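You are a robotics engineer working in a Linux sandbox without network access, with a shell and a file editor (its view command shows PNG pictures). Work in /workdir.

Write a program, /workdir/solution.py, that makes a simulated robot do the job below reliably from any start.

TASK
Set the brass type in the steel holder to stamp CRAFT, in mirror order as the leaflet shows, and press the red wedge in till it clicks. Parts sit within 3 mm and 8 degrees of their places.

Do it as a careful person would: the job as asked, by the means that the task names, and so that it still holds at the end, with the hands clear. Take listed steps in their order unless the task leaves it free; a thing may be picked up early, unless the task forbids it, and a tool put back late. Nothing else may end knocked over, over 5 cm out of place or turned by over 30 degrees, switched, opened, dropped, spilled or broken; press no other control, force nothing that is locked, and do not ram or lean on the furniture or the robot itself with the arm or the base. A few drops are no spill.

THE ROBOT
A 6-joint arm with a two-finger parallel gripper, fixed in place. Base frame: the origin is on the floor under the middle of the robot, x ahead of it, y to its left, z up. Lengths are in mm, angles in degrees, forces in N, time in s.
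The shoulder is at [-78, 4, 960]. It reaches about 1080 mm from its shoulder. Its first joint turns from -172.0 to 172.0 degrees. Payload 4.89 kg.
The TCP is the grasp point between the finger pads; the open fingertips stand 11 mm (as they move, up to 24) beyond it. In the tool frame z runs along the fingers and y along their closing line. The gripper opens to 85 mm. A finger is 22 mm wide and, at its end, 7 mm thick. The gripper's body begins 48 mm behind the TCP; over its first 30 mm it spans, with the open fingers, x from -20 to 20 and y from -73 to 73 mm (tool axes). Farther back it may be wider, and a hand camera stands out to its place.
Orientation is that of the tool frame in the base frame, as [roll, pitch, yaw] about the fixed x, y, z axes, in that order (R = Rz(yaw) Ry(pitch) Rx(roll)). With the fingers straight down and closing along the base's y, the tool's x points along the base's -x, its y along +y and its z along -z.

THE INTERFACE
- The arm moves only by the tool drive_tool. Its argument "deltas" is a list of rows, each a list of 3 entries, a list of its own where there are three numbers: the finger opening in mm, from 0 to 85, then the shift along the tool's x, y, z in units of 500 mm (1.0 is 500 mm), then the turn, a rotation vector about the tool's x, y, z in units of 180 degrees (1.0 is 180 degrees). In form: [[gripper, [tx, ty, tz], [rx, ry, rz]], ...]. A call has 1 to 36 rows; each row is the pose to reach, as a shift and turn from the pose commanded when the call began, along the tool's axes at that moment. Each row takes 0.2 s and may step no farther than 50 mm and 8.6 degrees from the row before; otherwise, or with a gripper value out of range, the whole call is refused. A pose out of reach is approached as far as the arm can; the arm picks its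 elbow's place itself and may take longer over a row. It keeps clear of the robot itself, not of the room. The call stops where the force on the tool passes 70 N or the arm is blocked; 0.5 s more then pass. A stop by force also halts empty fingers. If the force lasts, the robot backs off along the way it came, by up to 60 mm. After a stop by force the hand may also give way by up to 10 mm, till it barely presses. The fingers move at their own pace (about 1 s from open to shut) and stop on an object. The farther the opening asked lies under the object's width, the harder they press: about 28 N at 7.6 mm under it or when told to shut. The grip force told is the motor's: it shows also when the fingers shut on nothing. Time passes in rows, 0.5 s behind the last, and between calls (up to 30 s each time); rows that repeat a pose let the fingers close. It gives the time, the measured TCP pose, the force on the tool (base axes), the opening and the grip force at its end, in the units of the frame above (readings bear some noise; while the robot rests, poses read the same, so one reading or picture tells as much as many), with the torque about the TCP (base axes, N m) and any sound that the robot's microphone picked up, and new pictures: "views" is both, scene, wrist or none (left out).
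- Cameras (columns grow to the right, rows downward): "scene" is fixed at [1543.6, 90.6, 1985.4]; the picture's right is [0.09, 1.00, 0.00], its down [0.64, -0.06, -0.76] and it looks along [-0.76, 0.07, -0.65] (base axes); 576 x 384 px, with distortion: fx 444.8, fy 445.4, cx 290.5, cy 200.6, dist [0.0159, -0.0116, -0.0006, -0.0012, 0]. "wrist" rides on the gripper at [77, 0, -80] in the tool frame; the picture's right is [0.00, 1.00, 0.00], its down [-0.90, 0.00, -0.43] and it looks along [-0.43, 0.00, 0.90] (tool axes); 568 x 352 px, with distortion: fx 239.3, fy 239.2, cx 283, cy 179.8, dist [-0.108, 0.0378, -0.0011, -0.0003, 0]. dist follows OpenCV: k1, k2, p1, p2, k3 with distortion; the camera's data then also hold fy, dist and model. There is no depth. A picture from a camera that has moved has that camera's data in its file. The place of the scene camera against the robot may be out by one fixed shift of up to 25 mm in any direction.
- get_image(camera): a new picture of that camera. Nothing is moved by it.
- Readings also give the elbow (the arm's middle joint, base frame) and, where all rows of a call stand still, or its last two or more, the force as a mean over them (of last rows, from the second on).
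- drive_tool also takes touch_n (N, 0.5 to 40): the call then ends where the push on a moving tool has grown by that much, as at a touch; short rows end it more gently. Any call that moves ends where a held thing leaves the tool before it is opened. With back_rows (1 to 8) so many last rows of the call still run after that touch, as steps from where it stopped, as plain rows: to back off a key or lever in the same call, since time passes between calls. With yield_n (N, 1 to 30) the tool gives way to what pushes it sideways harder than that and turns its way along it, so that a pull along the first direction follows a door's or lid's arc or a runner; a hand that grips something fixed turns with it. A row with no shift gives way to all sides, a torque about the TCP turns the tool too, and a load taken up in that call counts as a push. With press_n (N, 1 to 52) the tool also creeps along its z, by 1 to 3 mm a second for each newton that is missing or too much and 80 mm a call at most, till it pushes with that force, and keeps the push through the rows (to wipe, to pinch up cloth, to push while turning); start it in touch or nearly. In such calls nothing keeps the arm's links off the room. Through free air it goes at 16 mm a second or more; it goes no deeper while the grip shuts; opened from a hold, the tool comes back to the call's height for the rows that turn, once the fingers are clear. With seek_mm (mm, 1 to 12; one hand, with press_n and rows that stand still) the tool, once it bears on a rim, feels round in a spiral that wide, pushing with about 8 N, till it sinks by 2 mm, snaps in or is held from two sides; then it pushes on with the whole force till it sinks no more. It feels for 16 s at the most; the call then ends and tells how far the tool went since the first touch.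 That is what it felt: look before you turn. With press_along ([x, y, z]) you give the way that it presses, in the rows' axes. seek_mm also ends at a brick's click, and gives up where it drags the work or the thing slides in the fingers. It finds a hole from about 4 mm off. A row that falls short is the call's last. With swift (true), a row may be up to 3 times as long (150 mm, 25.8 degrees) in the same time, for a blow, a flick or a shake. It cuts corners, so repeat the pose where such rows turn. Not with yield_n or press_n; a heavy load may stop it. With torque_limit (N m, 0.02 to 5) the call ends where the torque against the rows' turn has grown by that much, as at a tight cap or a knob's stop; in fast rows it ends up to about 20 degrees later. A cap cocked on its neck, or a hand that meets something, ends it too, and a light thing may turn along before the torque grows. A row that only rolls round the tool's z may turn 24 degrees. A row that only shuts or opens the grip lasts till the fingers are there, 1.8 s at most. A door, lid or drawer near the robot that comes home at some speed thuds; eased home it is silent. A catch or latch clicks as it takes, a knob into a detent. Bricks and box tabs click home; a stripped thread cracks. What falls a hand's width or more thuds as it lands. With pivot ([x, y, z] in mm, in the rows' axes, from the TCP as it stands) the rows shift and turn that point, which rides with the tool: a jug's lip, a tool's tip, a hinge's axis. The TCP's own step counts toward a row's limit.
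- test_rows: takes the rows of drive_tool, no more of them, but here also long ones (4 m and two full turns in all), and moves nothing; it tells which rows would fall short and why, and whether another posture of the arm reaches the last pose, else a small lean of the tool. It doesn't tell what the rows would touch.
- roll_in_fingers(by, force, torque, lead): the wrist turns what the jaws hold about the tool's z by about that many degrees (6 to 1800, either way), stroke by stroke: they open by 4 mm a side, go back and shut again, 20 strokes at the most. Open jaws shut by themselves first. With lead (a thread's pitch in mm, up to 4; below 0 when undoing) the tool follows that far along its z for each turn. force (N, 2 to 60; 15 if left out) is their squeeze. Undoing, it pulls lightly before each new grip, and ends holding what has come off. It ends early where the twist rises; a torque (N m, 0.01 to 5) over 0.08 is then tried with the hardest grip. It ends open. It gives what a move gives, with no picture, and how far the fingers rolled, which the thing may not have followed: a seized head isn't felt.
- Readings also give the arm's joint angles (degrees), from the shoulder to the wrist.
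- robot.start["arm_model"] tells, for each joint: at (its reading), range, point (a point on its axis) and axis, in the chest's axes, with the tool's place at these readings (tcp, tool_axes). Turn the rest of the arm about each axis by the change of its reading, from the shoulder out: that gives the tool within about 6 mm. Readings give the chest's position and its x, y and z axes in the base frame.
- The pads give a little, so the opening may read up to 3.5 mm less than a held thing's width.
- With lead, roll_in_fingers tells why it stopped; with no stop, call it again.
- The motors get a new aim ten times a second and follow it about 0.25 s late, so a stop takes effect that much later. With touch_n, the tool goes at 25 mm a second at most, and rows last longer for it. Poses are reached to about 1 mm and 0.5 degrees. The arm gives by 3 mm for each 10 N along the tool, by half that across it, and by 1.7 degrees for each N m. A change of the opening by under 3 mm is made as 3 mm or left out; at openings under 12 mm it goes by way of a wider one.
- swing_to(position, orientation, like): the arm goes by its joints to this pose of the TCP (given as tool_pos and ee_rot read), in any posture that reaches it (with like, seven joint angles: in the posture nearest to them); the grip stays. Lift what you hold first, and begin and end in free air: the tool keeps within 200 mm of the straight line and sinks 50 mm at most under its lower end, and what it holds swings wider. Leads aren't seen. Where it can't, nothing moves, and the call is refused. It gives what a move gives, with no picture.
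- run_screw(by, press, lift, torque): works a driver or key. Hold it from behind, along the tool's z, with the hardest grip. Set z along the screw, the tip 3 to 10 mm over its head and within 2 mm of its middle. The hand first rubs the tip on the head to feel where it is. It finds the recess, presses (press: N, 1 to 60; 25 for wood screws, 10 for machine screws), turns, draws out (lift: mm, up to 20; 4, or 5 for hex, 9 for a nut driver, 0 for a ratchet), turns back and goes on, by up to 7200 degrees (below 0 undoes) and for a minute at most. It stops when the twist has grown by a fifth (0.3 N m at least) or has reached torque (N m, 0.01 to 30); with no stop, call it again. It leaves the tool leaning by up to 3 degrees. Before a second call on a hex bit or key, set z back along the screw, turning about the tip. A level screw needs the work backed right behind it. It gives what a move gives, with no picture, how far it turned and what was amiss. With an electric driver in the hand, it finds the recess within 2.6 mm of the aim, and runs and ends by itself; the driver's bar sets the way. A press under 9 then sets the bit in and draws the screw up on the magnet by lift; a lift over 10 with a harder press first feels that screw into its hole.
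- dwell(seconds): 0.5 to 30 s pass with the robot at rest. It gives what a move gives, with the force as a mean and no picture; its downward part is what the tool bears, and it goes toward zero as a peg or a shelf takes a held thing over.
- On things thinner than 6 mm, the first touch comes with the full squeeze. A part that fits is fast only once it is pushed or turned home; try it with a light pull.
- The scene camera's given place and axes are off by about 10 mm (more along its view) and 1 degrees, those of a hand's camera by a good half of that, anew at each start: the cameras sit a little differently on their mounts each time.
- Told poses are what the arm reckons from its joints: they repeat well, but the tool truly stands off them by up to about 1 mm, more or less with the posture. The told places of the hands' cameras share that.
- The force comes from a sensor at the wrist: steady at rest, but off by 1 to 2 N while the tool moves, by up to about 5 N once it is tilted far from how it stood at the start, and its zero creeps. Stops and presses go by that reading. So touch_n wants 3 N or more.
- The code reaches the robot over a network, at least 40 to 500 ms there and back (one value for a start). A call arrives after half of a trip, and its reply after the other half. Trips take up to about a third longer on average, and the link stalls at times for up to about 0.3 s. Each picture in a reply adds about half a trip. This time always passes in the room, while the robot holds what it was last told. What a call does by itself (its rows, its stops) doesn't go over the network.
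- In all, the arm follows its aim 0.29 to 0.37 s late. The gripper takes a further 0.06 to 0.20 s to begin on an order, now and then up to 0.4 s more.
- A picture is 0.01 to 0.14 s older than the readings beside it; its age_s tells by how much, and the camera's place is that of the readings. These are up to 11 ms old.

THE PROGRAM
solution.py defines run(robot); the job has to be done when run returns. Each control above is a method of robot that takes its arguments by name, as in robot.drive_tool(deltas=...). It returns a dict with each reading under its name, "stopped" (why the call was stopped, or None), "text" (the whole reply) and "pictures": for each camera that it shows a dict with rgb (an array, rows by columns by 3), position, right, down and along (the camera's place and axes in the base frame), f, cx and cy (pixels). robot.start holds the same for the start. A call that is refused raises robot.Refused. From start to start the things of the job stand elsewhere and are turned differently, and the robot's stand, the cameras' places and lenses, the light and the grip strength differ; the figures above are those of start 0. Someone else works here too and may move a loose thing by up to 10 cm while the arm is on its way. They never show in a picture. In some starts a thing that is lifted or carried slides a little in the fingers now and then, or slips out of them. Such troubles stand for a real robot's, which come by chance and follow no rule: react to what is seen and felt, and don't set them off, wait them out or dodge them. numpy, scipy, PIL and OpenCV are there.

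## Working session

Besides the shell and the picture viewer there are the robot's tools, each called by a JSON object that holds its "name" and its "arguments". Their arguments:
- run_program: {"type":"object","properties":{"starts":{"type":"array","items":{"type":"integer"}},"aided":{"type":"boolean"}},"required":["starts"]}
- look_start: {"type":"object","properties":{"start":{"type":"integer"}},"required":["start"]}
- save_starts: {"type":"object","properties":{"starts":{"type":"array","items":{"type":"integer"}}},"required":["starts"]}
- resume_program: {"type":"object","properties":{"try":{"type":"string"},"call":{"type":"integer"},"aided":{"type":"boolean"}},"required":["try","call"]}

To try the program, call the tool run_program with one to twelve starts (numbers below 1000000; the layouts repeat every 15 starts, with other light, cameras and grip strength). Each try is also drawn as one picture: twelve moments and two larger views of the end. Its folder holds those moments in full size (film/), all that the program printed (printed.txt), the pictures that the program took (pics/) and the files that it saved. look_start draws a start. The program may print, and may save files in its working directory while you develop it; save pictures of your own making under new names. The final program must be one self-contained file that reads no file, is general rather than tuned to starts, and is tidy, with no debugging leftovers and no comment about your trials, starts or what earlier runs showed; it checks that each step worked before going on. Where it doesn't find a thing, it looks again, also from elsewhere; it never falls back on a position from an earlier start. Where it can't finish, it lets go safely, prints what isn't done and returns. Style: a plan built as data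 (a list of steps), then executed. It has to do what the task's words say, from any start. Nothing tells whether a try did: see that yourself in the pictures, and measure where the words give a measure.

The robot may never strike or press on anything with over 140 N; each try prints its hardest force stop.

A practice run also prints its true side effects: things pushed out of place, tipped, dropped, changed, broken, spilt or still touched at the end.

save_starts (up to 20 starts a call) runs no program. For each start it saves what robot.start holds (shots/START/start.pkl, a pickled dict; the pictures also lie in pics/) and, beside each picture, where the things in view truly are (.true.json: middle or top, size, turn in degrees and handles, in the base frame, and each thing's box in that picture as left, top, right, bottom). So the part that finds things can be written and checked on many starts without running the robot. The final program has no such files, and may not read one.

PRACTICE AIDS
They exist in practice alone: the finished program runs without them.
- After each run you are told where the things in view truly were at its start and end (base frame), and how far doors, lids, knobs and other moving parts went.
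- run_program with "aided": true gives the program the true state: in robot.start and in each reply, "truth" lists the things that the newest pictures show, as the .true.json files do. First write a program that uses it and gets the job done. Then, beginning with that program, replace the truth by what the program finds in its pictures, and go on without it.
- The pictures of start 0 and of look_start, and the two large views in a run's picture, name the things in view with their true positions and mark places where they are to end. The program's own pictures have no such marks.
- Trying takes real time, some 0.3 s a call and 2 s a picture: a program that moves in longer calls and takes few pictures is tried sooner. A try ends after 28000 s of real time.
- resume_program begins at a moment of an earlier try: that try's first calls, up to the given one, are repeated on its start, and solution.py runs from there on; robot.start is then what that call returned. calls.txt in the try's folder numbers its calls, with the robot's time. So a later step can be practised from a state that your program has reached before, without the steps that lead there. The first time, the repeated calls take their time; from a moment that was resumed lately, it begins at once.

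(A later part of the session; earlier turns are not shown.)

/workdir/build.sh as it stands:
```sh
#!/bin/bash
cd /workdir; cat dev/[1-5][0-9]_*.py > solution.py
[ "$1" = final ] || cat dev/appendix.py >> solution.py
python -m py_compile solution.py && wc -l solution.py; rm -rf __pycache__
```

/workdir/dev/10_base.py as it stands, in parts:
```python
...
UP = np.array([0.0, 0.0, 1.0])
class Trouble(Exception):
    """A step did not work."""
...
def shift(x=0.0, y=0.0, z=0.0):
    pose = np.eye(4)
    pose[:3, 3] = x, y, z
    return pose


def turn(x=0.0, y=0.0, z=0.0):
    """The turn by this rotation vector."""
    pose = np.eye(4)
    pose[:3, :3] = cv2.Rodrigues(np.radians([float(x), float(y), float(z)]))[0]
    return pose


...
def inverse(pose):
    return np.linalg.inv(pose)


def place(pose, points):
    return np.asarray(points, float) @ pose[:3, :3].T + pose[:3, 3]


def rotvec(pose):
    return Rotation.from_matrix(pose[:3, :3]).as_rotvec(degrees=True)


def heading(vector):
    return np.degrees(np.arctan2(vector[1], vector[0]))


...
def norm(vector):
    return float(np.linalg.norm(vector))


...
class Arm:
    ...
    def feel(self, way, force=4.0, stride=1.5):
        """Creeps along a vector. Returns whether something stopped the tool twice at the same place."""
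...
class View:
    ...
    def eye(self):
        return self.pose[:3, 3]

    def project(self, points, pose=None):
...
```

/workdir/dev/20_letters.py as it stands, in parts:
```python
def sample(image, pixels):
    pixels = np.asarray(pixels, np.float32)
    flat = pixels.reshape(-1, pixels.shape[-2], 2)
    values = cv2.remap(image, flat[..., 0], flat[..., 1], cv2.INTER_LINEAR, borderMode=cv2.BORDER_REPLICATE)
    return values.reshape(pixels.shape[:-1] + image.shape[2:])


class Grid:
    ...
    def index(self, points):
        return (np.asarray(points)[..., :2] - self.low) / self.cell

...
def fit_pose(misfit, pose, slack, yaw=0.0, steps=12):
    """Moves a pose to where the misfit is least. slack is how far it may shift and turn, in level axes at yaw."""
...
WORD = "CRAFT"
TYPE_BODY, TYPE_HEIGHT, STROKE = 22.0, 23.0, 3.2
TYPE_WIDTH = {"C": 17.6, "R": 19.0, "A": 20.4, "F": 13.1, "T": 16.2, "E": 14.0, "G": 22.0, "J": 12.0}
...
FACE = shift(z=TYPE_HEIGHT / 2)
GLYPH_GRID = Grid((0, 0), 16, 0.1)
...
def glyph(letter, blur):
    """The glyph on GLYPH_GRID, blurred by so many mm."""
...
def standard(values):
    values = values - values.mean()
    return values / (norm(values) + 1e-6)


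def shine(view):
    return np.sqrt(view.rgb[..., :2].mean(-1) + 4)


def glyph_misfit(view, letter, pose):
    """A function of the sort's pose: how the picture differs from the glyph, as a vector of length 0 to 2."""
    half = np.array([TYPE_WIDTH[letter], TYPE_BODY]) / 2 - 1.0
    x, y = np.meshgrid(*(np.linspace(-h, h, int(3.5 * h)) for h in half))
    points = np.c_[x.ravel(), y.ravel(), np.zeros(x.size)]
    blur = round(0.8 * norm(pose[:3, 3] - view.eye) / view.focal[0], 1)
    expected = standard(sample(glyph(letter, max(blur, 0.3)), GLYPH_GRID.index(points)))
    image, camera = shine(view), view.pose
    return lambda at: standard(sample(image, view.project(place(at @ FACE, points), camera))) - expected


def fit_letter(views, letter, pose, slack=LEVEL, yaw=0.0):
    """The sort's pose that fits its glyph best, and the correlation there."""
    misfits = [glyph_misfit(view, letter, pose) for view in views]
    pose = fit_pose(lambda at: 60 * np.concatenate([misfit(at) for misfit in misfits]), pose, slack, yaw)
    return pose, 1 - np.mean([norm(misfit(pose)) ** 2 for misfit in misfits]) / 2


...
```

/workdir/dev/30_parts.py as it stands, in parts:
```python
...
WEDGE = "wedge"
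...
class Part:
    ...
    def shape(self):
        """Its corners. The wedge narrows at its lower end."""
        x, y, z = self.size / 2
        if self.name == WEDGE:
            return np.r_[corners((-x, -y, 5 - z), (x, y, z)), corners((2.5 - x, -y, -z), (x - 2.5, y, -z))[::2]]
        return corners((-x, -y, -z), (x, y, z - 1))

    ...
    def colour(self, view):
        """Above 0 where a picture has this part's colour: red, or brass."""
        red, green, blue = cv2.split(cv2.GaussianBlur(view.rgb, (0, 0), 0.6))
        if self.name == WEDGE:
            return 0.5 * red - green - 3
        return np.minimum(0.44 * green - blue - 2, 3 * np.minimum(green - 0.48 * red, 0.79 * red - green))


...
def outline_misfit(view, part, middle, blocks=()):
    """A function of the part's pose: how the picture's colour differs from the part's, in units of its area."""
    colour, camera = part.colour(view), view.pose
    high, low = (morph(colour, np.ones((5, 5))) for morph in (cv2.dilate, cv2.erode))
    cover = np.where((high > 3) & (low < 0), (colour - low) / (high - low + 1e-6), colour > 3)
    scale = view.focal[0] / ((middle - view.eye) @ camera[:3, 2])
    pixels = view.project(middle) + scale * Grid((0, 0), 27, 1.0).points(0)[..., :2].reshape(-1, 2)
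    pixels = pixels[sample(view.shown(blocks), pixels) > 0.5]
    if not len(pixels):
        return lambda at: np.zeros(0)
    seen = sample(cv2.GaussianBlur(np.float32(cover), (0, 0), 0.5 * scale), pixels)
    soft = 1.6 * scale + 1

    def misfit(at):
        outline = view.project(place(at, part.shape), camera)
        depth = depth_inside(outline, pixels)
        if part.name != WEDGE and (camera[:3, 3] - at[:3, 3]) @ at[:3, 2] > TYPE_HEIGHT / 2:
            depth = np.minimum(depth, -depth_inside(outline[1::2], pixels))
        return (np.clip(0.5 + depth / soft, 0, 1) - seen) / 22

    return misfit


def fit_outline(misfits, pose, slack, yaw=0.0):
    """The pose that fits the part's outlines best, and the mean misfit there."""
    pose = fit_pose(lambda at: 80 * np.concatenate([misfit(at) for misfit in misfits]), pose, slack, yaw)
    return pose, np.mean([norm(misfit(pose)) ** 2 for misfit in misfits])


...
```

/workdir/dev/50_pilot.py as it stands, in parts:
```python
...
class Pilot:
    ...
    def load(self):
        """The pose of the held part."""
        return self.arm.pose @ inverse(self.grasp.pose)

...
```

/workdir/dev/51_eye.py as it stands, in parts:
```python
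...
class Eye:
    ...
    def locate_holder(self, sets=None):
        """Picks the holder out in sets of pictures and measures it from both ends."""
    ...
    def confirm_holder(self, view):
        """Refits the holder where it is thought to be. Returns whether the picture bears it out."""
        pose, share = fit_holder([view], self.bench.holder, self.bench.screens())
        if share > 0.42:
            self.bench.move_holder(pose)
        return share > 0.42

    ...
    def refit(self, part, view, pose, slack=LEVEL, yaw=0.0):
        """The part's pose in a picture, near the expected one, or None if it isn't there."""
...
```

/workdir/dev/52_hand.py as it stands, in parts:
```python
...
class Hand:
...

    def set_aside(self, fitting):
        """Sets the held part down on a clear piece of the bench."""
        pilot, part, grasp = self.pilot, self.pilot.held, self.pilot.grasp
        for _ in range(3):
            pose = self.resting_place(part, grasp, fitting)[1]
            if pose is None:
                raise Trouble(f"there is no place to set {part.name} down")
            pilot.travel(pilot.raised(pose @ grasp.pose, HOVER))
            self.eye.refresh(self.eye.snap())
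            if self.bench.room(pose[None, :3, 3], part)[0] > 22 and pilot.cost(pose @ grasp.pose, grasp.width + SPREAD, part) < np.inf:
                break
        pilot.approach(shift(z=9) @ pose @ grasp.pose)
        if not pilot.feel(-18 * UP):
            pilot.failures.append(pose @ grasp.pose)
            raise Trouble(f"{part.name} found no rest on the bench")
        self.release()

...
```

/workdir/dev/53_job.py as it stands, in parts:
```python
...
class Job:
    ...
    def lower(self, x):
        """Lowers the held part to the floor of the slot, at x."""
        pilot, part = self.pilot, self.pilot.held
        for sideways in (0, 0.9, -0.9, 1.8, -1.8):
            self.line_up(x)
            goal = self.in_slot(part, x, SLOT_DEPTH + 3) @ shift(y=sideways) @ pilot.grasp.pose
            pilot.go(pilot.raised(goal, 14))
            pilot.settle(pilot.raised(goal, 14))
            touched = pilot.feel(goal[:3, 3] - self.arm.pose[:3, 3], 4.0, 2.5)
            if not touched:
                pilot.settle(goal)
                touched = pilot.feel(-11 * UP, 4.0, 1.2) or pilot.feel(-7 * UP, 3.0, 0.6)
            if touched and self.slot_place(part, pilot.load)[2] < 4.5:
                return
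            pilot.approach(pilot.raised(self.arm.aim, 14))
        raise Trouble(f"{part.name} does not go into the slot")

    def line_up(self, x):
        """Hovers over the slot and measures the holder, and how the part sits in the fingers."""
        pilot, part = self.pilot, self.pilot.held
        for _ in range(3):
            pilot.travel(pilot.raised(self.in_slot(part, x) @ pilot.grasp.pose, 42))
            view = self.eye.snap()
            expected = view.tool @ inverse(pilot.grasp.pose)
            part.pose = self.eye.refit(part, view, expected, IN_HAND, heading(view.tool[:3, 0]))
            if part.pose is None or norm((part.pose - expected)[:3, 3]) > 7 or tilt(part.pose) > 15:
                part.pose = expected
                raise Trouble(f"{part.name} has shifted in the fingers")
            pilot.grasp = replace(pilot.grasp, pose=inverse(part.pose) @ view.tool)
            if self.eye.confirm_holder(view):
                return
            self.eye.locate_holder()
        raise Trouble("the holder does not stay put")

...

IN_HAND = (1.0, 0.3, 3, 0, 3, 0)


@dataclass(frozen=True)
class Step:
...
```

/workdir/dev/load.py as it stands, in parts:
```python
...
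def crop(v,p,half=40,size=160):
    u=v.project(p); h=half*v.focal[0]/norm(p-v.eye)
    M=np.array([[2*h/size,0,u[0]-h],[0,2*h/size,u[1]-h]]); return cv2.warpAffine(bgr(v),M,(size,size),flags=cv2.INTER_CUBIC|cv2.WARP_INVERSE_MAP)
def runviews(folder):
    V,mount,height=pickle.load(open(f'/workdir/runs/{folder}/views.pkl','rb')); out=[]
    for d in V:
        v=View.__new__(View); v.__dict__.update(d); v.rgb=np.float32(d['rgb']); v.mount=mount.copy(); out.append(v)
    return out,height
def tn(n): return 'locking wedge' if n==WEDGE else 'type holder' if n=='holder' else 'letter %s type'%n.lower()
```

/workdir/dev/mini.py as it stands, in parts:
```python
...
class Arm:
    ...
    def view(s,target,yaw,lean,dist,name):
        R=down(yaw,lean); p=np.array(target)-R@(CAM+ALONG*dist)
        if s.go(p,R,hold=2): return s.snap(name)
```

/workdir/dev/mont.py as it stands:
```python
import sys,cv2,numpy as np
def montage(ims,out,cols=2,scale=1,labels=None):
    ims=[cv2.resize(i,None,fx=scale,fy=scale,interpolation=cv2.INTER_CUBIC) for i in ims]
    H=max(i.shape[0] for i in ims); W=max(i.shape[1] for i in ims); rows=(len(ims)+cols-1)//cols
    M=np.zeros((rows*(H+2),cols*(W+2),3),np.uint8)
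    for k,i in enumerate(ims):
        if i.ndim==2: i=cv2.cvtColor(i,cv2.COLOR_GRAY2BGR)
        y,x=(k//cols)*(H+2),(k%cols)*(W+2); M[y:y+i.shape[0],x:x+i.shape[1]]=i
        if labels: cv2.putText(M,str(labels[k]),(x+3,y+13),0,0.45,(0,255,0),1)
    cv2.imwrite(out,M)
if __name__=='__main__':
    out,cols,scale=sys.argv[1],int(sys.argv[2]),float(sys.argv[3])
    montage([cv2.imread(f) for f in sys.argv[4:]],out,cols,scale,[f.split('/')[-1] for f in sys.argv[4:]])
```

View /workdir/pics/m.png

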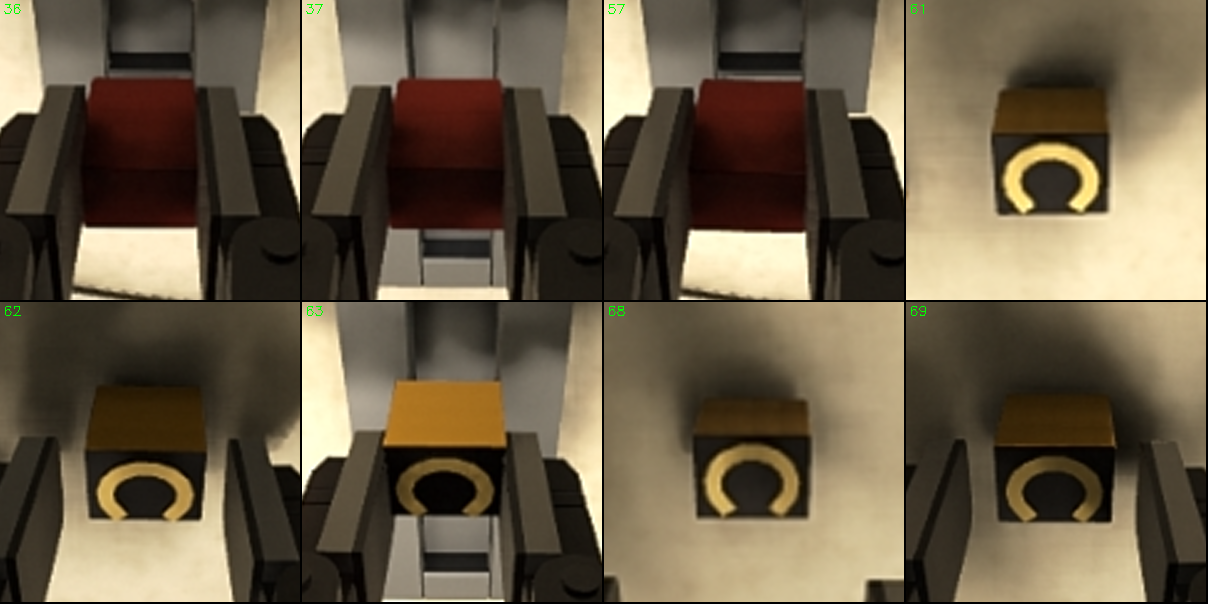

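```bash
cd /workdir && cut -c1-200 runs/013_start0/dev.log | grep -v " look " | awk '/set_letter F/{f=1} f' | head -70; tail -3 runs/013_start0/dev.log
```

```text
 903.5 set_letter F ...
 903.5   clear_slot F ...
 911.2       refit F v142  q 0.957 (array([-0.2,  0. ,  0. ]), array([ 0.,  0., -1.])) [[449.2 624.5 751.6] yaw -34.0 tilt 0.0] TRUE [448.0, 625.0, 752.0] yaw -33.0 tilt 0
 914.6       refit F v143  q 0.835 (array([-0.1, -0.2,  0. ]), array([ 0. ,  0. , -2.3])) [[449.  624.4 751.6] yaw -36.3 tilt 0.0] TRUE [448.0, 625.0, 752.0] yaw -33.0 tilt 0
 917.6     pick F G([[-4.4  0.  24.8] yaw -0.0 tilt 173.0] w22 c2.5 dn-7) -> True gap 22.0
 917.6   fetch -> None 
 917.6   lower -17.05 ...
 919.8     refit F v144 hand q 0.925 (array([ 0.4,  0.6, -0.8]), array([-0. , -9.8, -0. ])) [[546.8 757.9 806.9] yaw -71.6 tilt 9.6] TRUE [545.0, 760.0, 808.0] yaw -71.0 tilt 0
 919.8     fit_holder -> ([[551.5 742.8 764.1] yaw -71.4 tilt 0.0], 0.88) TRUE [550.0, 743.0, 752.0] yaw -71.0 tilt 0
 924.4     feel [ -0.6   0.5 -14.1] 4.00 2.50 -> False [545.2 759.3 804.4] F [-0.8, -0.5, -1.5] slot [-17.4  -0.2  12.4]
 928.3     feel [ -0.  -0. -11.] 4.00 1.20 -> False [545.5 759.6 794.5] F [-1.0, -0.2, -1.4] slot [-17.6   0.2   2.5]
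 931.8     feel [-0. -0. -7.] 3.00 0.60 -> True [545.4 759.5 792. ] F [-0.6, -0.4, -0.1] slot [-17.5   0.   -0. ]
 937.5   feel [ 2.5 -7.6  0. ] 3.00 0.60 -> True [546.8 754.7 793. ] F [-1.6, 0.7, -1.1] slot [-12.5  -0.2   1. ]
 941.1   feel [-0. -0. -4.] 3.00 0.60 -> True [546.9 755.1 792.1] F [-0.9, 0.0, -0.2] slot [-12.8   0.1   0.1]
 945.3   check_row v145 ...
 945.3     fit_holder -> ([[551.7 742.4 764.1] yaw -71.5 tilt 0.0], 0.88) TRUE [550.0, 743.0, 752.0] yaw -71.0 tilt 0
 945.3     refit C v145  q 0.981 (array([-0.2, -0.3,  0. ]), array([0. , 0. , 0.8])) [[565.  702.  765.6] yaw -70.7 tilt 0.0] TRUE [564.0, 703.0, 766.0] yaw -71.0 tilt 0
 945.3     refit R v145  q 0.985 (array([ 0. , -0.2,  0. ]), array([ 0. ,  0. , -0.1])) [[559.3 719.2 765.6] yaw -71.6 tilt 0.0] TRUE [558.0, 720.0, 766.0] yaw -71.0 tilt 0
 945.3     refit A v145  q 0.974 (array([-0.1,  0.3,  0. ]), array([0. , 0. , 0.1])) [[553.5 738.2 765.6] yaw -71.4 tilt 0.0] TRUE [552.0, 739.0, 766.0] yaw -71.0 tilt 0
 945.3     refit F v145  q 0.921 (array([-4.4, -0.2,  0. ]), array([0. , 0. , 1.2])) [[546.3 758.  765.6] yaw -70.3 tilt 0.0] TRUE [545.0, 759.0, 766.0] yaw -71.0 tilt 0
 947.3     fit_holder -> ([[551.6 742.5 764.1] yaw -71.4 tilt 0.0], 0.83) TRUE [550.0, 743.0, 752.0] yaw -71.0 tilt 0
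 947.3     refit C v146  q 0.983 (array([-0.1, -0.4,  0. ]), array([0. , 0. , 0.4])) [[564.8 702.  765.6] yaw -71.0 tilt 0.0] TRUE [564.0, 703.0, 766.0] yaw -71.0 tilt 0
 947.3     refit R v146  q 0.986 (array([ 0.2, -0.4,  0. ]), array([ 0.,  0., -0.])) [[559.1 719.1 765.6] yaw -71.4 tilt 0.0] TRUE [558.0, 720.0, 766.0] yaw -71.0 tilt 0
 947.3     refit A v146  q 0.988 (array([0. , 0.2, 0. ]), array([0. , 0. , 0.2])) [[553.3 738.1 765.6] yaw -71.2 tilt 0.0] TRUE [552.0, 739.0, 766.0] yaw -71.0 tilt 0
 947.3     refit F v146  q 0.989 (array([-4.4, -0.2,  0. ]), array([0. , 0. , 0.6])) [[546.2 758.  765.6] yaw -70.8 tilt 0.0] TRUE [545.0, 759.0, 766.0] yaw -71.0 tilt 0
 947.3   check_row v145 RAISED Trouble('F is not in its place')
 947.3 set_letter F RAISED Trouble('F is not in its place')
 947.3 recover  ...
 948.5 set_letter F ...
 948.5   clear_slot F ...
 963.0         read_glyph -> [[545.9 757.7 765.4] yaw -71.2 tilt 2.7] 
 963.0       examine F [547.5 754.7 765.7] -> True [[545.9 757.7 765.4] yaw -71.2 tilt 0.0]TRUE [545.0, 759.0, 766.0] yaw -71.0 tilt 0
 963.0     locate F -> None 
 967.0       refit F v150  q 0.972 (array([-0.1,  0.3,  0. ]), array([0. , 0. , 0.1])) [[546.1 757.9 765.4] yaw -71.1 tilt 0.0] TRUE [545.0, 759.0, 766.0] yaw -71.0 tilt 0
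 970.4       refit F v151  q 0.910 (array([-0.5,  0.2,  0. ]), array([0., 0., 0.])) [[546.2 758.5 765.4] yaw -71.0 tilt 0.0] TRUE [545.0, 759.0, 766.0] yaw -71.0 tilt 0
 973.6     pick F G([[-4.4  0.  24.8] yaw -0.0 tilt 173.0] w22 c2.4 dn-7) -> True gap 22.0
 973.6   fetch -> None 
 973.6   lower -17.05 ...
 974.8     refit F v152 hand q 0.920 (array([ 0.8, -0.1, -0.7]), array([ -0., -10.,  -0.])) [[546.8 756.8 806. ] yaw -71.2 tilt 9.9] TRUE [545.0, 759.0, 807.0] yaw -71.0 tilt 0
 974.8     fit_holder -> ([[551.9 742.6 764.1] yaw -71.4 tilt 0.0], 0.95) TRUE [550.0, 743.0, 752.0] yaw -71.0 tilt 0
 979.4     feel [  0.3  -0.1 -13. ] 4.00 2.50 -> False [546.5 758.8 804.7] F [-1.0, -0.4, -1.2] slot [-16.8   0.7  13.3]
 983.3     feel [ -0.  -0. -11.] 4.00 1.20 -> False [545.5 758.8 793.3] F [-0.9, -0.3, -0.8] slot [-17.1  -0.2   1.9]
 987.2     feel [-0. -0. -7.] 3.00 0.60 -> True [545.4 758.5 791.2] F [-0.6, 0.1, 0.2] slot [-16.8  -0.4  -0.2]
 992.6   feel [ 2.6 -7.6  0. ] 3.00 0.60 -> True [546.4 754.8 791.9] F [-0.9, 0.6, -0.5] slot [-13.1  -0.6   0.5]
 995.7   feel [-0. -0. -4.] 3.00 0.60 -> True [546.7 755.1 791.3] F [-1.0, 0.2, 0.3] slot [-13.3  -0.2  -0.1]
 999.9   check_row v153 ...
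 999.9     fit_holder -> ([[551.7 742.4 764.1] yaw -71.5 tilt 0.0], 0.89) TRUE [550.0, 743.0, 752.0] yaw -71.0 tilt 0
 999.9     refit C v153  q 0.982 (array([-0.3, -0.3,  0. ]), array([0., 0., 1.])) [[564.9 702.2 765.6] yaw -70.5 tilt 0.0] TRUE [564.0, 703.0, 766.0] yaw -71.0 tilt 0
 999.9     refit R v153  q 0.985 (array([-0.1, -0.2,  0. ]), array([0. , 0. , 0.1])) [[559.3 719.3 765.6] yaw -71.3 tilt 0.0] TRUE [558.0, 720.0, 766.0] yaw -71.0 tilt 0
 999.9     refit A v153  q 0.972 (array([-0.2,  0.4,  0. ]), array([ 0. ,  0. , -0.2])) [[553.5 738.3 765.6] yaw -71.6 tilt 0.0] TRUE [552.0, 739.0, 766.0] yaw -71.0 tilt 0
 999.9     refit F v153  q 0.928 (array([-4.5, -0.3,  0. ]), array([0. , 0. , 0.6])) [[546.2 758.  765.6] yaw -70.8 tilt 0.0] TRUE [545.0, 759.0, 766.0] yaw -71.0 tilt 0
1001.9     fit_holder -> ([[551.9 742.5 764.1] yaw -71.4 tilt 0.0], 0.86) TRUE [550.0, 743.0, 752.0] yaw -71.0 tilt 0
1001.9     refit C v154  q 0.983 (array([-0. , -0.4,  0. ]), array([0. , 0. , 0.8])) [[565.1 702.  765.6] yaw -70.6 tilt 0.0] TRUE [564.0, 703.0, 766.0] yaw -71.0 tilt 0
1001.9     refit R v154  q 0.987 (array([ 0.2, -0.3,  0. ]), array([ 0. ,  0. , -0.2])) [[559.5 719.1 765.6] yaw -71.6 tilt 0.0] TRUE [558.0, 720.0, 766.0] yaw -71.0 tilt 0
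1001.9     refit A v154  q 0.988 (array([0. , 0.3, 0. ]), array([ 0. ,  0. , -0.1])) [[553.7 738.1 765.6] yaw -71.5 tilt 0.0] TRUE [552.0, 739.0, 766.0] yaw -71.0 tilt 0
1001.9     refit F v154  q 0.989 (array([-4.3, -0.3,  0. ]), array([0. , 0. , 0.6])) [[546.4 758.  765.6] yaw -70.8 tilt 0.0] TRUE [545.0, 759.0, 766.0] yaw -71.0 tilt 0
1001.9   check_row v153 RAISED Trouble('F is not in its place')
1001.9 set_letter F RAISED Trouble('F is not in its place')
1001.9 recover  ...
1003.0 set_letter F ...
1003.0   clear_slot F ...
1017.5         read_glyph -> [[546.1 757.9 765.7] yaw -71.6 tilt 0.8] 
1017.5       examine F [547.5 755.  765.6] -> True [[546.1 757.9 765.7] yaw -71.6 tilt 0.0]TRUE [545.0, 759.0, 766.0] yaw -71.0 tilt 0
1017.5     locate F -> None 
1021.6       refit F v158  q 0.974 (array([0.1, 0. , 0. ]), array([0. , 0. , 0.2])) [[546.1 757.8 765.7] yaw -71.4 tilt 0.0] TRUE [545.0, 759.0, 766.0] yaw -71.0 tilt 0
1025.0       refit F v159  q 0.907 (array([ 0.2, -0. ,  0. ]), array([0., 0., 0.])) [[546.1 757.6 765.7] yaw -71.4 tilt 0.0] TRUE [545.0, 759.0, 766.0] yaw -71.0 tilt 0
1028.2     pick F G([[-4.4  0.  24.8] yaw -0.0 tilt 173.0] w22 c2.4 dn-7) -> True gap 22.0
1028.2   fetch -> None 
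1028.2   lower -17.05 ...
1029.3     refit F v160 hand q 0.919 (array([ 0.4,  0.5, -0.8]), array([ -0. , -10.2,  -0. ])) [[547.  756.7 806.8] yaw -71.6 tilt 10.3] TRUE [545.0, 759.0, 808.0] yaw -71.0 tilt 0
1234.4 set_letter F RAISED Trouble("the fingers can't get at F")
1234.4 recover  ...
1235.5 cpu 61
```

```bash
cd /workdir && cat > /tmp/a.py <<'E'
exec(open('/workdir/dev/load.py').read())
V,h=runviews('013_start0')
for k in (36,37,57):
    v=V[k]; c=np.array(v.truth[tn(WEDGE)]['centre']); 
    for dz in (15,): print(k,sample(v.rgb,v.project([c+[0,0,dz]+d for d in ([0,0,0],[3,0,0],[0,3,0],[-3,-3,0])])))
ims=[]
for k in (61,62,63,68,69):
    v=V[k]; t=v.truth[tn('C')]; P=shift(*t['centre'])@turn(z=t['yaw'])
    if k!=63: P[2,3]=h+11.5
    P,q=fit_letter([v],'C',P); 
    size=500; im=crop(v,P[:3,3],20,size); u=v.project(P[:3,3]); hh=20*v.focal[0]/norm(P[:3,3]-v.eye)
    for z,col in ((-11.5,(0,255,0)),(10.5,(255,0,0)),(9.5,(0,0,255))):
        pts=(v.project(place(P,[[-8.8,-11,z],[8.8,-11,z],[8.8,11,z],[-8.8,11,z]]))-u+hh)*size/(2*hh)
        cv2.polylines(im,[np.int32(pts)],True,col,1)
    ims.append(im)
montage(ims,'pics/m.png',3,1)
E
python /tmp/a.py
```

```text
36 [[36.88 10.    5.38]
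 [36.14  9.59  5.  ]
 [43.59 11.74  7.37]
 [29.47  8.48  5.  ]]
37 [[34.93 10.23  6.  ]
 [32.4   9.94  5.38]
 [40.75 11.56  6.56]
 [25.39  6.8   4.09]]
57 [[39.47 11.53  7.  ]
 [36.57 10.41  5.81]
 [43.22 11.72  6.09]
 [30.59  9.21  5.12]]
```

View /workdir/pics/m.png

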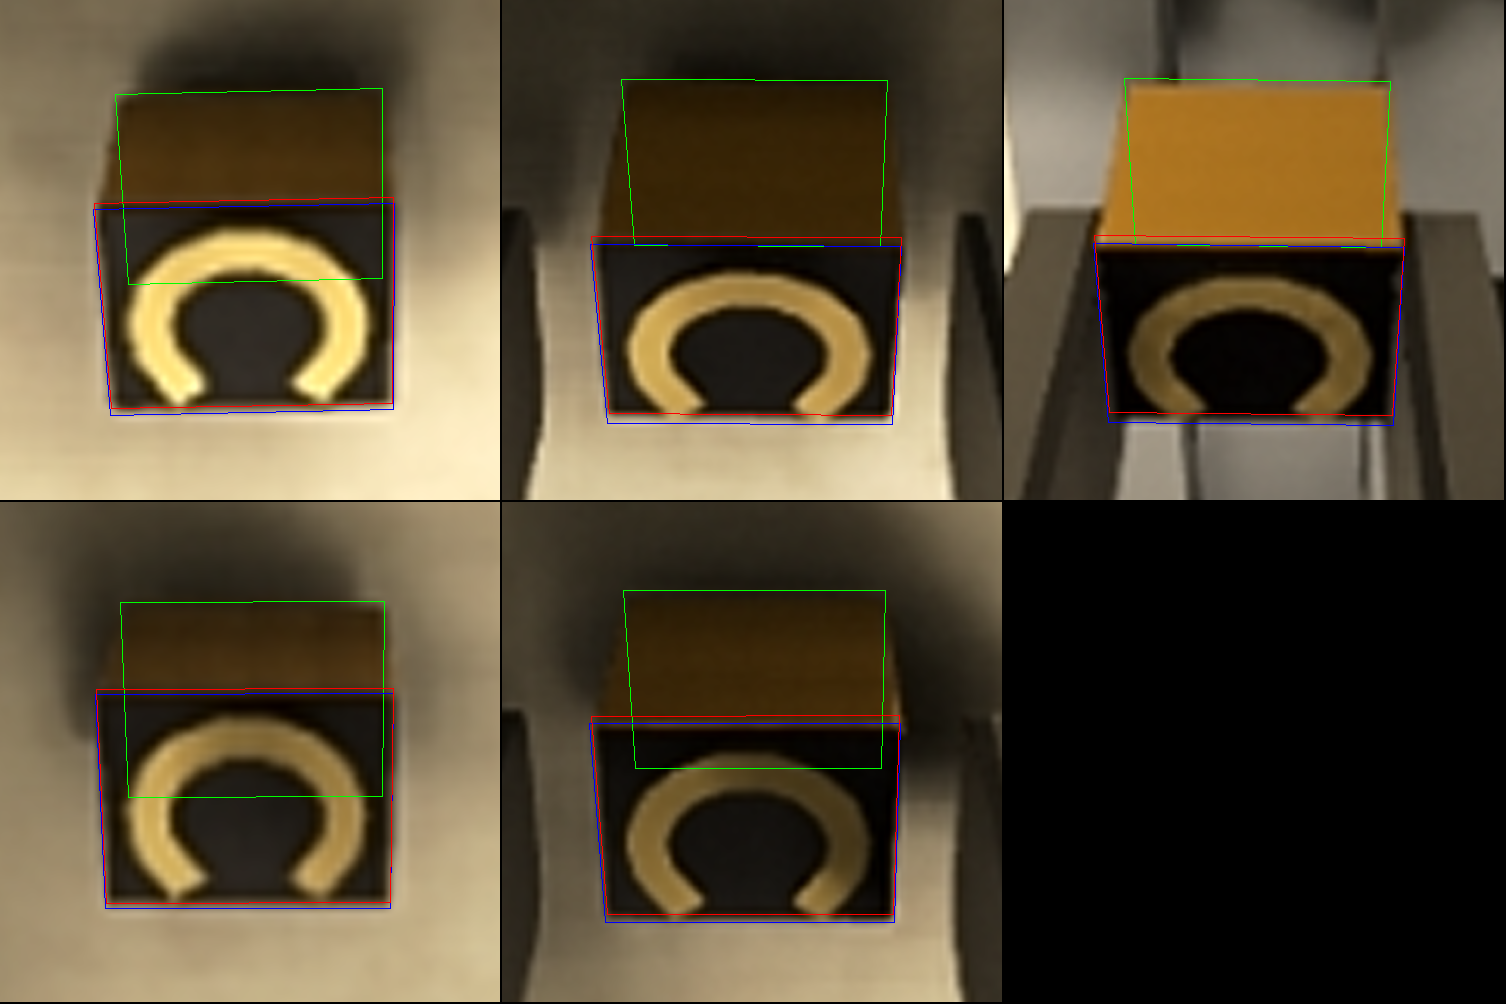

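```bash
cd /workdir && python - <<'E'
p='/workdir/dev/20_letters.py'; s=open(p).read()
old=s[s.index("    half = np.array([TYPE_WIDTH[letter], TYPE_BODY]) / 2 - 1.0\n"):s.index("    image, camera = shine(view), view.pose")]
new='''    eye = place(inverse(pose @ FACE), view.eye)
    pixel = norm(eye) / view.focal[0]
    slope = np.clip(eye[:2] / max(eye[2], 1.0), -1.5, 1.5)
    half = np.array([TYPE_WIDTH[letter], TYPE_BODY]) / 2 - np.minimum(0.5 + 1.3 * pixel * np.hypot(1, slope), 1.7)
    x, y = np.meshgrid(*(np.linspace(-h, h, int(3.5 * h)) + raised for h, raised in zip(half, GLYPH_HEIGHT * slope)))
    points = np.c_[x.ravel(), y.ravel(), np.zeros(x.size)]
    expected = standard(sample(glyph(letter, max(round(0.8 * pixel, 1), 0.3)), GLYPH_GRID.index(points)))
'''
s=s.replace(old,new).replace("TYPE_BODY, TYPE_HEIGHT, STROKE = 22.0, 23.0, 3.2","TYPE_BODY, TYPE_HEIGHT, GLYPH_HEIGHT, STROKE = 22.0, 23.0, 1.0, 3.2")
open(p,'w').write(s)
p='/workdir/dev/30_parts.py'; s=open(p).read()
s=s.replace("(x, y, z - 1))","(x, y, z - GLYPH_HEIGHT))")
s=s.replace("return 0.5 * red - green - 3","return 0.55 * red - green - 1")
s=s.replace("cover = np.where((high > 3) & (low < 0), (colour - low) / (high - low + 1e-6), colour > 3)","cover = np.where((high > 2) & (low < 0), (colour - low) / (high - low + 1e-6), colour > 2)")
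open(p,'w').write(s)
E
cat > dev/t_inhand.py <<'E'
exec(open('/workdir/dev/load.py').read())
import re
for folder in sys.argv[1:]:
  V,h=runviews(folder)
  for l in open(f'/workdir/runs/{folder}/dev.log'):
    m=re.search(r'refit (\w+) v(\d+) (hand)?',l)
    if not m: continue
    n,k=m[1],int(m[2]); v=V[k]; t=v.truth[tn(n)]; part=Part(n)
    if t['tilt']>20 or (v.tool[2,3]-t['centre'][2])>40: continue
    P=shift(*t['centre'])@turn(z=t['yaw']); yaw=heading(v.tool[:3,0]); S=(1.5,.5,4,0,5,1)
    def show(Q): e=inverse(P)@Q; return '%s %s'%(e[:3,3].round(1),rotvec(e).round(1))
    om=outline_misfit(v,part,P[:3,3]); Qo,qo=fit_outline([om],P,S,yaw)
    if n==WEDGE: print(n,k,m[3],t['tilt'],'outline %.3f'%qo,show(Qo)); continue
    Q,q=fit_letter([v],n,P,S,yaw); gm=glyph_misfit(v,n,P)
    Qb=fit_pose(lambda at:np.r_[40*gm(at),80*om(at)],P,S,yaw)
    print(n,k,m[3],t['tilt'],'glyph %.2f'%q,show(Q),'| outline %.3f'%qo,show(Qo),'| both',show(Qb))
E
python dev/t_inhand.py 013_start0
```

```text
wedge 35 None 0 outline 0.004 [-1.4  0.1 -0.2] [-0.  -3.5  0. ]
wedge 36 hand 0 outline 0.003 [ 0.2 -1.7 -2.3] [ 0.  -1.3  0.2]
wedge 37 hand 2 outline 0.003 [ 0.1 -0.9 -1.9] [ 0.   2.3 -0.4]
wedge 56 None 0 outline 0.004 [-1.8 -0.   0.1] [-0.1 -2.8 -0.5]
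wedge 57 hand 0 outline 0.002 [ 0.4 -0.9 -1.6] [ 0.  -1.1 -0.2]
wedge 58 hand 2 outline 0.003 [ 0.2 -0.8 -2.1] [-0.   2.   0.1]
wedge 59 hand 0 outline 0.004 [-0.5 -1.4 -1.6] [-0.   0.1  0.2]
C 62 None 0 glyph 0.97 [-0.   0.8 -0.2] [ 0.  -2.7 -0.3] | outline 0.053 [-2.1  0.7 -2.6] [ 0.  -0.   0.3] | both [-1.2  0.8 -1.3] [ 0.  -1.5 -0.3]
C 63 hand 0 glyph 0.98 [ 0.8  1.1 -0.5] [-0.  -1.7 -0.4] | outline 0.014 [-0.2  1.1 -0.7] [-0.  -0.   0.1] | both [-0.6  1.2 -1.6] [-0.  -0.1 -0.5]
C 69 None 0 glyph 0.89 [-1.6  0.2 -1.2] [-0.  -2.1  0.1] | outline 0.019 [-3.4 -0.1 -4.2] [0.  0.7 0.9] | both [-2.3  0.2 -1.6] [0.  0.2 0.4]
C 74 None 0 glyph 0.90 [-2.3  0.3 -1.8] [ 0.  -1.4  0.5] | outline 0.024 [-3.7  0.2 -4.7] [-0.   0.7 -0.4] | both [-2.4  0.3 -1.8] [ 0.  -0.5  0.4]
C 79 None 0 glyph 0.90 [-2.4  0.1 -1.8] [-0.  -1.   0.4] | outline 0.020 [-3.6 -0.1 -4.5] [0.  0.6 0.7] | both [-2.2  0.1 -1.5] [-0.  -0.5  0.6]
C 84 None 0 glyph 0.90 [-1.9  0.2 -1. ] [-0.  -1.6  0.7] | outline 0.026 [-3.5 -0.1 -4.3] [0.  0.8 0.7] | both [-2.1  0.1 -1.1] [-0.  -0.4  0.5]
C 89 None 0 glyph 0.89 [-1.8  0.1 -1.6] [-0.  -1.6 -0.4] | outline 0.022 [-3.3 -0.1 -4.1] [0.  0.8 0.8] | both [-2.4  0.1 -1.8] [0.  0.3 0.5]
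C 94 None 0 glyph 0.90 [-2.8  0.2 -2. ] [-0.  -0.5  0.5] | outline 0.026 [-4.1 -0.1 -5.2] [-0.  -0.4  1.3] | both [-2.4  0.2 -1.6] [-0.  -0.6  0.6]
C 99 None 0 glyph 0.90 [-1.7  0.2 -1.1] [ 0.  -1.8  0.4] | outline 0.022 [-3.4 -0.1 -4.3] [-0.   0.3  1. ] | both [-2.3  0.2 -1.6] [ 0.  -0.1  0.5]
C 104 None 0 glyph 0.89 [-1.7  0.2 -1.3] [-0.  -2.4  0.3] | outline 0.026 [-3.4  0.  -4.1] [0.  0.8 0.6] | both [-2.4  0.2 -1.8] [-0.  -0.2  0.6]
C 109 None 0 glyph 0.90 [-1.7  0.2 -1.4] [-0.  -2.1  0.5] | outline 0.025 [-2.9 -0.  -3.6] [0.  0.6 0.3] | both [-2.2  0.2 -1.6] [0.  0.2 0.2]
C 110 None 0 glyph 0.90 [-1.9  0.1 -1.3] [ 0.  -1.4  0.4] | outline 0.022 [-3.9  0.1 -5.1] [-0.   0.2 -0.1] | both [-2.3  0.1 -1.7] [ 0.  -0.4  0.7]
C 115 None 0 glyph 0.90 [-1.6  0.1 -0.7] [-0.  -2.7  0.1] | outline 0.022 [-4.4  0.4 -5.8] [-0.  -0.6 -0.6] | both [-2.5  0.2 -1.6] [-0.  -0.6  0.3]
C 120 None 0 glyph 0.90 [-1.6 -0.  -1.3] [-0.  -2.4  0.2] | outline 0.022 [-3.5 -0.2 -4.5] [0.  0.3 1.1] | both [-2.4 -0.  -2. ] [-0.  -0.1  0.4]
C 125 None 0 glyph 0.90 [-1.9  0.3 -1.2] [-0.  -1.7  0.2] | outline 0.022 [-3.6 -0.  -4.5] [0.  0.3 1.3] | both [-2.4  0.3 -1.6] [-0.  -0.6  0.2]
C 130 None 0 glyph 0.91 [-2.1  0.2 -1.2] [ 0.  -1.8  0. ] | outline 0.023 [-4.6  0.4 -5.9] [ 0.  -1.  -0.6] | both [-2.5  0.2 -1.6] [ 0.  -0.9  0. ]
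C 131 None 0 glyph 0.90 [-1.9  0.1 -1.4] [ 0.  -2.1  0.3] | outline 0.021 [-4.1  0.1 -5.2] [ 0.  -0.2  0.3] | both [-2.6  0.1 -2. ] [ 0.  -0.4  0.6]
C 132 hand 0 glyph 0.94 [ 0.5  1.1 -1.6] [ 0.  -0.4 -0.1] | outline 0.027 [1.6 1.  1.6] [-0.   1.1  0.1] | both [ 0.1  1.1 -1.8] [-0.   1.  -0.1]
R 135 None 0 glyph 0.95 [-0.8  0.4 -0.8] [-0.  -0.6 -0.3] | outline 0.070 [-1.2  0.  -1.2] [0.1 3.1 0.3] | both [-1.4  0.4 -1.3] [ 0.   0.8 -0.8]
R 136 hand 0 glyph 0.96 [0.7 1.2 0.3] [-0.   0.  -0.6] | outline 0.034 [1.6 0.9 2.4] [-0.   3.6  0.9] | both [ 0.   1.2 -0.5] [-0.   1.2 -0.5]
A 139 None 0 glyph 0.96 [ 0.9 -1.  -0.7] [ 0.   0.6 -0.9] | outline 0.061 [ 1.5 -0.3 -2.4] [-0.  -0.7  1. ] | both [ 1.5 -1.  -1.7] [ 0.   0.1 -0.2]
A 140 hand 0 glyph 0.98 [ 2.3  1.2 -2. ] [-0.   1.2  0. ] | outline 0.041 [2.2 0.1 1.3] [  0.2 -23.9   0.9] | both [10.8  0.7 -9.3] [  0.2 -19.9   1. ]
F 143 None 0 glyph 0.98 [ 0.7  0.1 -0.7] [-0.  -1.1 -0.8] | outline 0.043 [1.2 0.1 1.3] [-0.  -0.1 -0.4] | both [ 0.1  0.2 -1. ] [ 0.   0.3 -0.5]
F 144 hand 0 glyph 0.97 [ 1.2  1.  -0.8] [-0.  -2.7 -0.1] | outline 0.024 [3.3 0.8 3.9] [ 0.1  4.9 -0.2] | both [-0.9  1.2 -2.7] [-0.  -0.4 -0.3]
F 151 None 0 glyph 0.99 [ 1.3  0.9 -0.5] [-0.  -1.3 -0.3] | outline 0.068 [-3.7 -0.2 -1.5] [ 0.1 36.8 -0. ] | both [-10.1   1.7  -6.6] [ 0.1 22.8 -0.8]
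F 152 hand 0 glyph 0.97 [ 1.3  1.  -0.7] [-0.  -2.9 -0.6] | outline 0.018 [3.6 0.8 3.9] [0.  2.9 0.3] | both [-0.6  1.2 -2.5] [-0.  -1.  -0.5]
F 159 None 0 glyph 0.99 [ 1.9  0.7 -0.4] [-0.  -1.4 -0.6] | outline 0.070 [-3.8 -0.1 -1.7] [ 0.4 36.3 -0.4] | both [-8.8  1.3 -4.9] [ 0.3 25.9 -0.1]
F 160 hand 0 glyph 0.97 [ 1.2  1.2 -1.2] [-0.  -3.1 -1.2] | outline 0.022 [4.  0.9 4.4] [ 0.   3.  -0.2] | both [-0.6  1.3 -2.8] [-0.  -1.1 -1.1]
F 167 None 0 glyph 0.99 [ 1.6  1.4 -0.3] [-0.  -1.3 -0.7] | outline 0.085 [-13.4   0.2  -6.7] [ 0.5 40.1 -0.4] | both [-10.1   2.   -4.4] [ 0.4 29.6 -0.9]
F 168 hand 0 glyph 0.98 [ 1.8  1.5 -0.5] [-0.  -2.9 -0.9] | outline 0.018 [4.7 1.  5.1] [ 0.   3.4 -0. ] | both [-0.1  1.6 -2.2] [-0.  -0.9 -0.8]
F 175 None 0 glyph 0.99 [ 1.4  1.2 -0.3] [-0.  -0.7 -0.2] | outline 0.071 [-4.  -0.1 -1.8] [ 0.2 37.1 -0.3] | both [-8.9  1.7 -6.2] [ 0.1 19.1 -0.1]
F 176 hand 0 glyph 0.97 [ 1.4  1.4 -0.8] [-0.  -2.  -0.8] | outline 0.021 [4.8 1.1 5.2] [0.  3.9 0. ] | both [ 0.2  1.4 -1.8] [-0.  -0.4 -0.8]
F 183 None 0 glyph 0.99 [ 1.4  1.1 -0.5] [-0.  -1.1 -0.8] | outline 0.068 [-3.5 -0.1 -1.2] [ 0.5 36.7 -0.5] | both [-10.4   1.9  -7.8] [ 0.3 20.6  0. ]
F 184 None 0 glyph 0.99 [ 1.7  1.1 -0.1] [-0.  -0.9 -0.7] | outline 0.077 [-4.2 -0.  -2.1] [ 0.5 36.8 -0.6] | both [-9.7  1.8 -6.3] [ 0.3 23.  -0.2]
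```

```bash
cd /workdir && python - <<'E'
p='/workdir/dev/53_job.py'; s=open(p).read()
old=s[s.index("            expected = view.tool @ inverse(pilot.grasp.pose)\n"):s.index("            if self.eye.confirm_holder(view):\n                return\n            self.eye.locate_holder()")]
s=s.replace(old,"            self.hand.check_hold(view)\n")
s=s.replace("IN_HAND = (1.0, 0.3, 3, 0, 3, 0)\n\n\n","").replace("pilot.feel(-7 * UP, 3.0, 0.6)","pilot.feel(-9 * UP, 3.0, 0.6)")
open(p,'w').write(s)
p='/workdir/dev/52_hand.py'; s=open(p).read()
s=s.replace('''    def set_aside(self, fitting):''','''    def check_hold(self, view):
        """Measures how the held part sits in the fingers. Its height and tilt count only where it has plainly slid."""
        pilot, part = self.pilot, self.pilot.held
        part.pose, yaw = view.tool @ inverse(pilot.grasp.pose), heading(view.tool[:3, 0])
        pose = self.eye.refit(part, view, part.pose, (1.5, 0.5, 4, 0, 5, 0), yaw)
        slip = None if pose is None else inverse(part.pose) @ pose
        if slip is not None and norm(slip[:3, 3]) < 3.5 and norm(rotvec(slip)) < 5:
            pose = self.eye.refit(part, view, part.pose, (1.5, 0.5, 0, 0, 0, 0), yaw)
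        if pose is None or norm(slip[:3, 3]) > 8 or norm(rotvec(slip)) > 15:
            raise Trouble(f"{part.name} has shifted in the fingers")
        part.pose, pilot.grasp = pose, replace(pilot.grasp, pose=inverse(pose) @ view.tool)

    def set_aside(self, fitting):''')
open(p,'w').write(s)
E
./build.sh
```

```text
1774 solution.py
```

{"name": "run_program", "arguments": {"starts": [0,7,13], "aided": true}}

```text
start 0: the program ran to its end; ended at 742 s after 403 calls; force stops 0; side effects: none; picture: runs/014_start0/film.png
truly, at the start (base frame, mm): type holder middle [551.0, 744.0, 752.0], turned -71.0 degrees; letter c type middle [367.0, 589.0, 752.0], turned -153.0 degrees; letter r type middle [268.0, 589.0, 752.0], turned -178.0 degrees; letter a type middle [336.0, 688.0, 752.0], turned 26.0 degrees; letter f type middle [448.0, 625.0, 752.0], turned -33.0 degrees; letter t type middle [373.0, 852.0, 752.0], turned 147.0 degrees; locking wedge middle [393.0, 784.0, 748.0], turned 153.0 degrees; letter e type middle [222.0, 715.0, 762.0], turned 0.0 degrees
truly, at the end (base frame, mm): type holder middle [551.0, 744.0, 752.0], turned -71.0 degrees; letter c type middle [565.0, 703.0, 766.0], turned -71.0 degrees; letter r type middle [559.0, 721.0, 766.0], turned -71.0 degrees; letter a type middle [553.0, 739.0, 766.0], turned -71.0 degrees; letter f type middle [547.0, 755.0, 766.0], turned -71.0 degrees; letter t type middle [542.0, 769.0, 766.0], turned -71.0 degrees; locking wedge middle [536.0, 785.0, 769.0], turned 109.0 degrees; leaflet middle [476.0, 1014.0, 873.0], turned 7.0 degrees; letter j type middle [268.0, 815.0, 762.0], turned 0.0 degrees; cracked strap middle [744.0, 964.0, 746.0], turned 8.0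 degrees; type board middle [245.0, 740.0, 747.0], turned 0.0 degrees; scrap tray middle [850.0, 960.0, 752.0], turned 0.0 degrees
Could not set C: C slipped out of the fingers.
Could not set F: F did not meet what it is to stand against.
Could not set T: T has shifted in the fingers.
Could not press the wedge till it clicks: the wedge did not click.
CRAFT is set and the wedge has clicked.

start 7: the program ran to its end; ended at 1518 s after 776 calls; force stops 0; side effects: none; picture: runs/014_start7/film.png
truly, at the start (base frame, mm): type holder middle [896.0, -369.0, 752.0], turned 66.0 degrees; letter c type middle [709.0, -250.0, 752.0], turned -143.0 degrees; letter r type middle [818.0, -15.0, 752.0], turned -151.0 degrees; letter a type middle [964.0, -122.0, 752.0], turned 102.0 degrees; letter f type middle [714.0, -202.0, 752.0], turned 154.0 degrees; letter t type middle [879.0, -204.0, 752.0], turned 166.0 degrees; locking wedge middle [817.0, -193.0, 748.0], turned -8.0 degrees
truly, at the end (base frame, mm): type holder middle [896.0, -368.0, 752.0], turned 66.0 degrees; letter c type middle [913.0, -329.0, 766.0], turned 66.0 degrees; letter r type middle [905.0, -346.0, 766.0], turned 66.0 degrees; letter a type middle [897.0, -364.0, 766.0], turned 66.0 degrees; letter f type middle [891.0, -379.0, 766.0], turned 66.0 degrees; letter t type middle [885.0, -392.0, 766.0], turned 67.0 degrees; locking wedge middle [878.0, -408.0, 770.0], turned 67.0 degrees; letter j type middle [915.0, -118.0, 762.0], turned -90.0 degrees; leaflet middle [1144.0, -275.0, 873.0], turned -87.0 degrees; cracked strap middle [1064.0, -594.0, 746.0], turned -82.0 degrees; type board middle [840.0, -95.0, 747.0], turned -90.0 degrees; letter g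 type middle [865.0, -72.0, 762.0], turned 90.0 degrees; letter e type middle [815.0, -72.0, 762.0], turned -90.0 degrees; scrap tray middle [1060.0, -700.0, 752.0], turned -90.0 degrees
Could not press the wedge till it clicks: wedge is not in its place.
Could not press the wedge till it clicks: the wedge did not click.
Could not press the wedge till it clicks: wedge is not in its place.
Could not press the wedge till it clicks: the wedge did not click.
Could not press the wedge till it clicks: the wedge did not click.
Could not press the wedge till it clicks: the wedge did not click.
Could not press the wedge till it clicks: the wedge did not click.
Could not press the wedge till it clicks: the wedge did not click.
Could not press the wedge till it clicks: the wedge did not click.
Could not press the wedge till it clicks: the wedge did not click.
Could not press the wedge till it clicks: the wedge did not click.
Could not press the wedge till it clicks: wedge is not in its place.
Could not press the wedge till it clicks: the wedge did not click.
Could not press the wedge till it clicks: wedge is not in its place.
Not done: put the wedge in; press the wedge till it clicks; look the work over.

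start 13: the program ran to its end; ended at 691 s after 402 calls; force stops 0; side effects: none; picture: runs/014_start13/film.png
truly, at the start (base frame, mm): type holder middle [422.0, 622.0, 752.0], turned 94.0 degrees; letter c type middle [316.0, 571.0, 752.0], turned -117.0 degrees; letter r type middle [358.0, 701.0, 752.0], turned 92.0 degrees; letter a type middle [250.0, 802.0, 752.0], turned 85.0 degrees; letter f type middle [356.0, 755.0, 752.0], turned 52.0 degrees; letter t type middle [298.0, 827.0, 752.0], turned -163.0 degrees; locking wedge middle [119.0, 827.0, 748.0], turned 158.0 degrees; letter e type middle [122.0, 665.0, 762.0], turned 0.0 degrees; type board middle [145.0, 690.0, 747.0], turned 0.0 degrees; letter g type middle [122.0, 715.0, 762.0], turned -180.0 degrees; letter j type middle [168.0, 765.0, 762.0], turned 0.0 degrees
truly, at the end (base frame, mm): type holder middle [421.0, 623.0, 752.0], turned 94.0 degrees; letter c type middle [418.0, 666.0, 766.0], turned 94.0 degrees; letter r type middle [419.0, 647.0, 766.0], turned 94.0 degrees; letter a type middle [420.0, 628.0, 766.0], turned 94.0 degrees; letter f type middle [421.0, 611.0, 766.0], turned 94.0 degrees; letter t type middle [422.0, 596.0, 766.0], turned 94.0 degrees; locking wedge middle [424.0, 579.0, 769.0], turned -87.0 degrees; letter j type middle [168.0, 765.0, 762.0], turned 0.0 degrees; type board middle [145.0, 690.0, 747.0], turned 0.0 degrees; letter g type middle [122.0, 715.0, 762.0], turned -180.0 degrees; leaflet middle [321.0, 986.0, 873.0], turned -7.0 degrees; cracked strap middle [644.0, 914.0, 746.0], turned 8.0 degrees; scrap tray middle [750.0, 910.0, 752.0], turned 0.0 degrees
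Could not set C: C slipped out of the fingers.
Could not set R: R slipped out of the fingers.
Could not press the wedge till it clicks: the wedge did not click.
CRAFT is set and the wedge has clicked.
```

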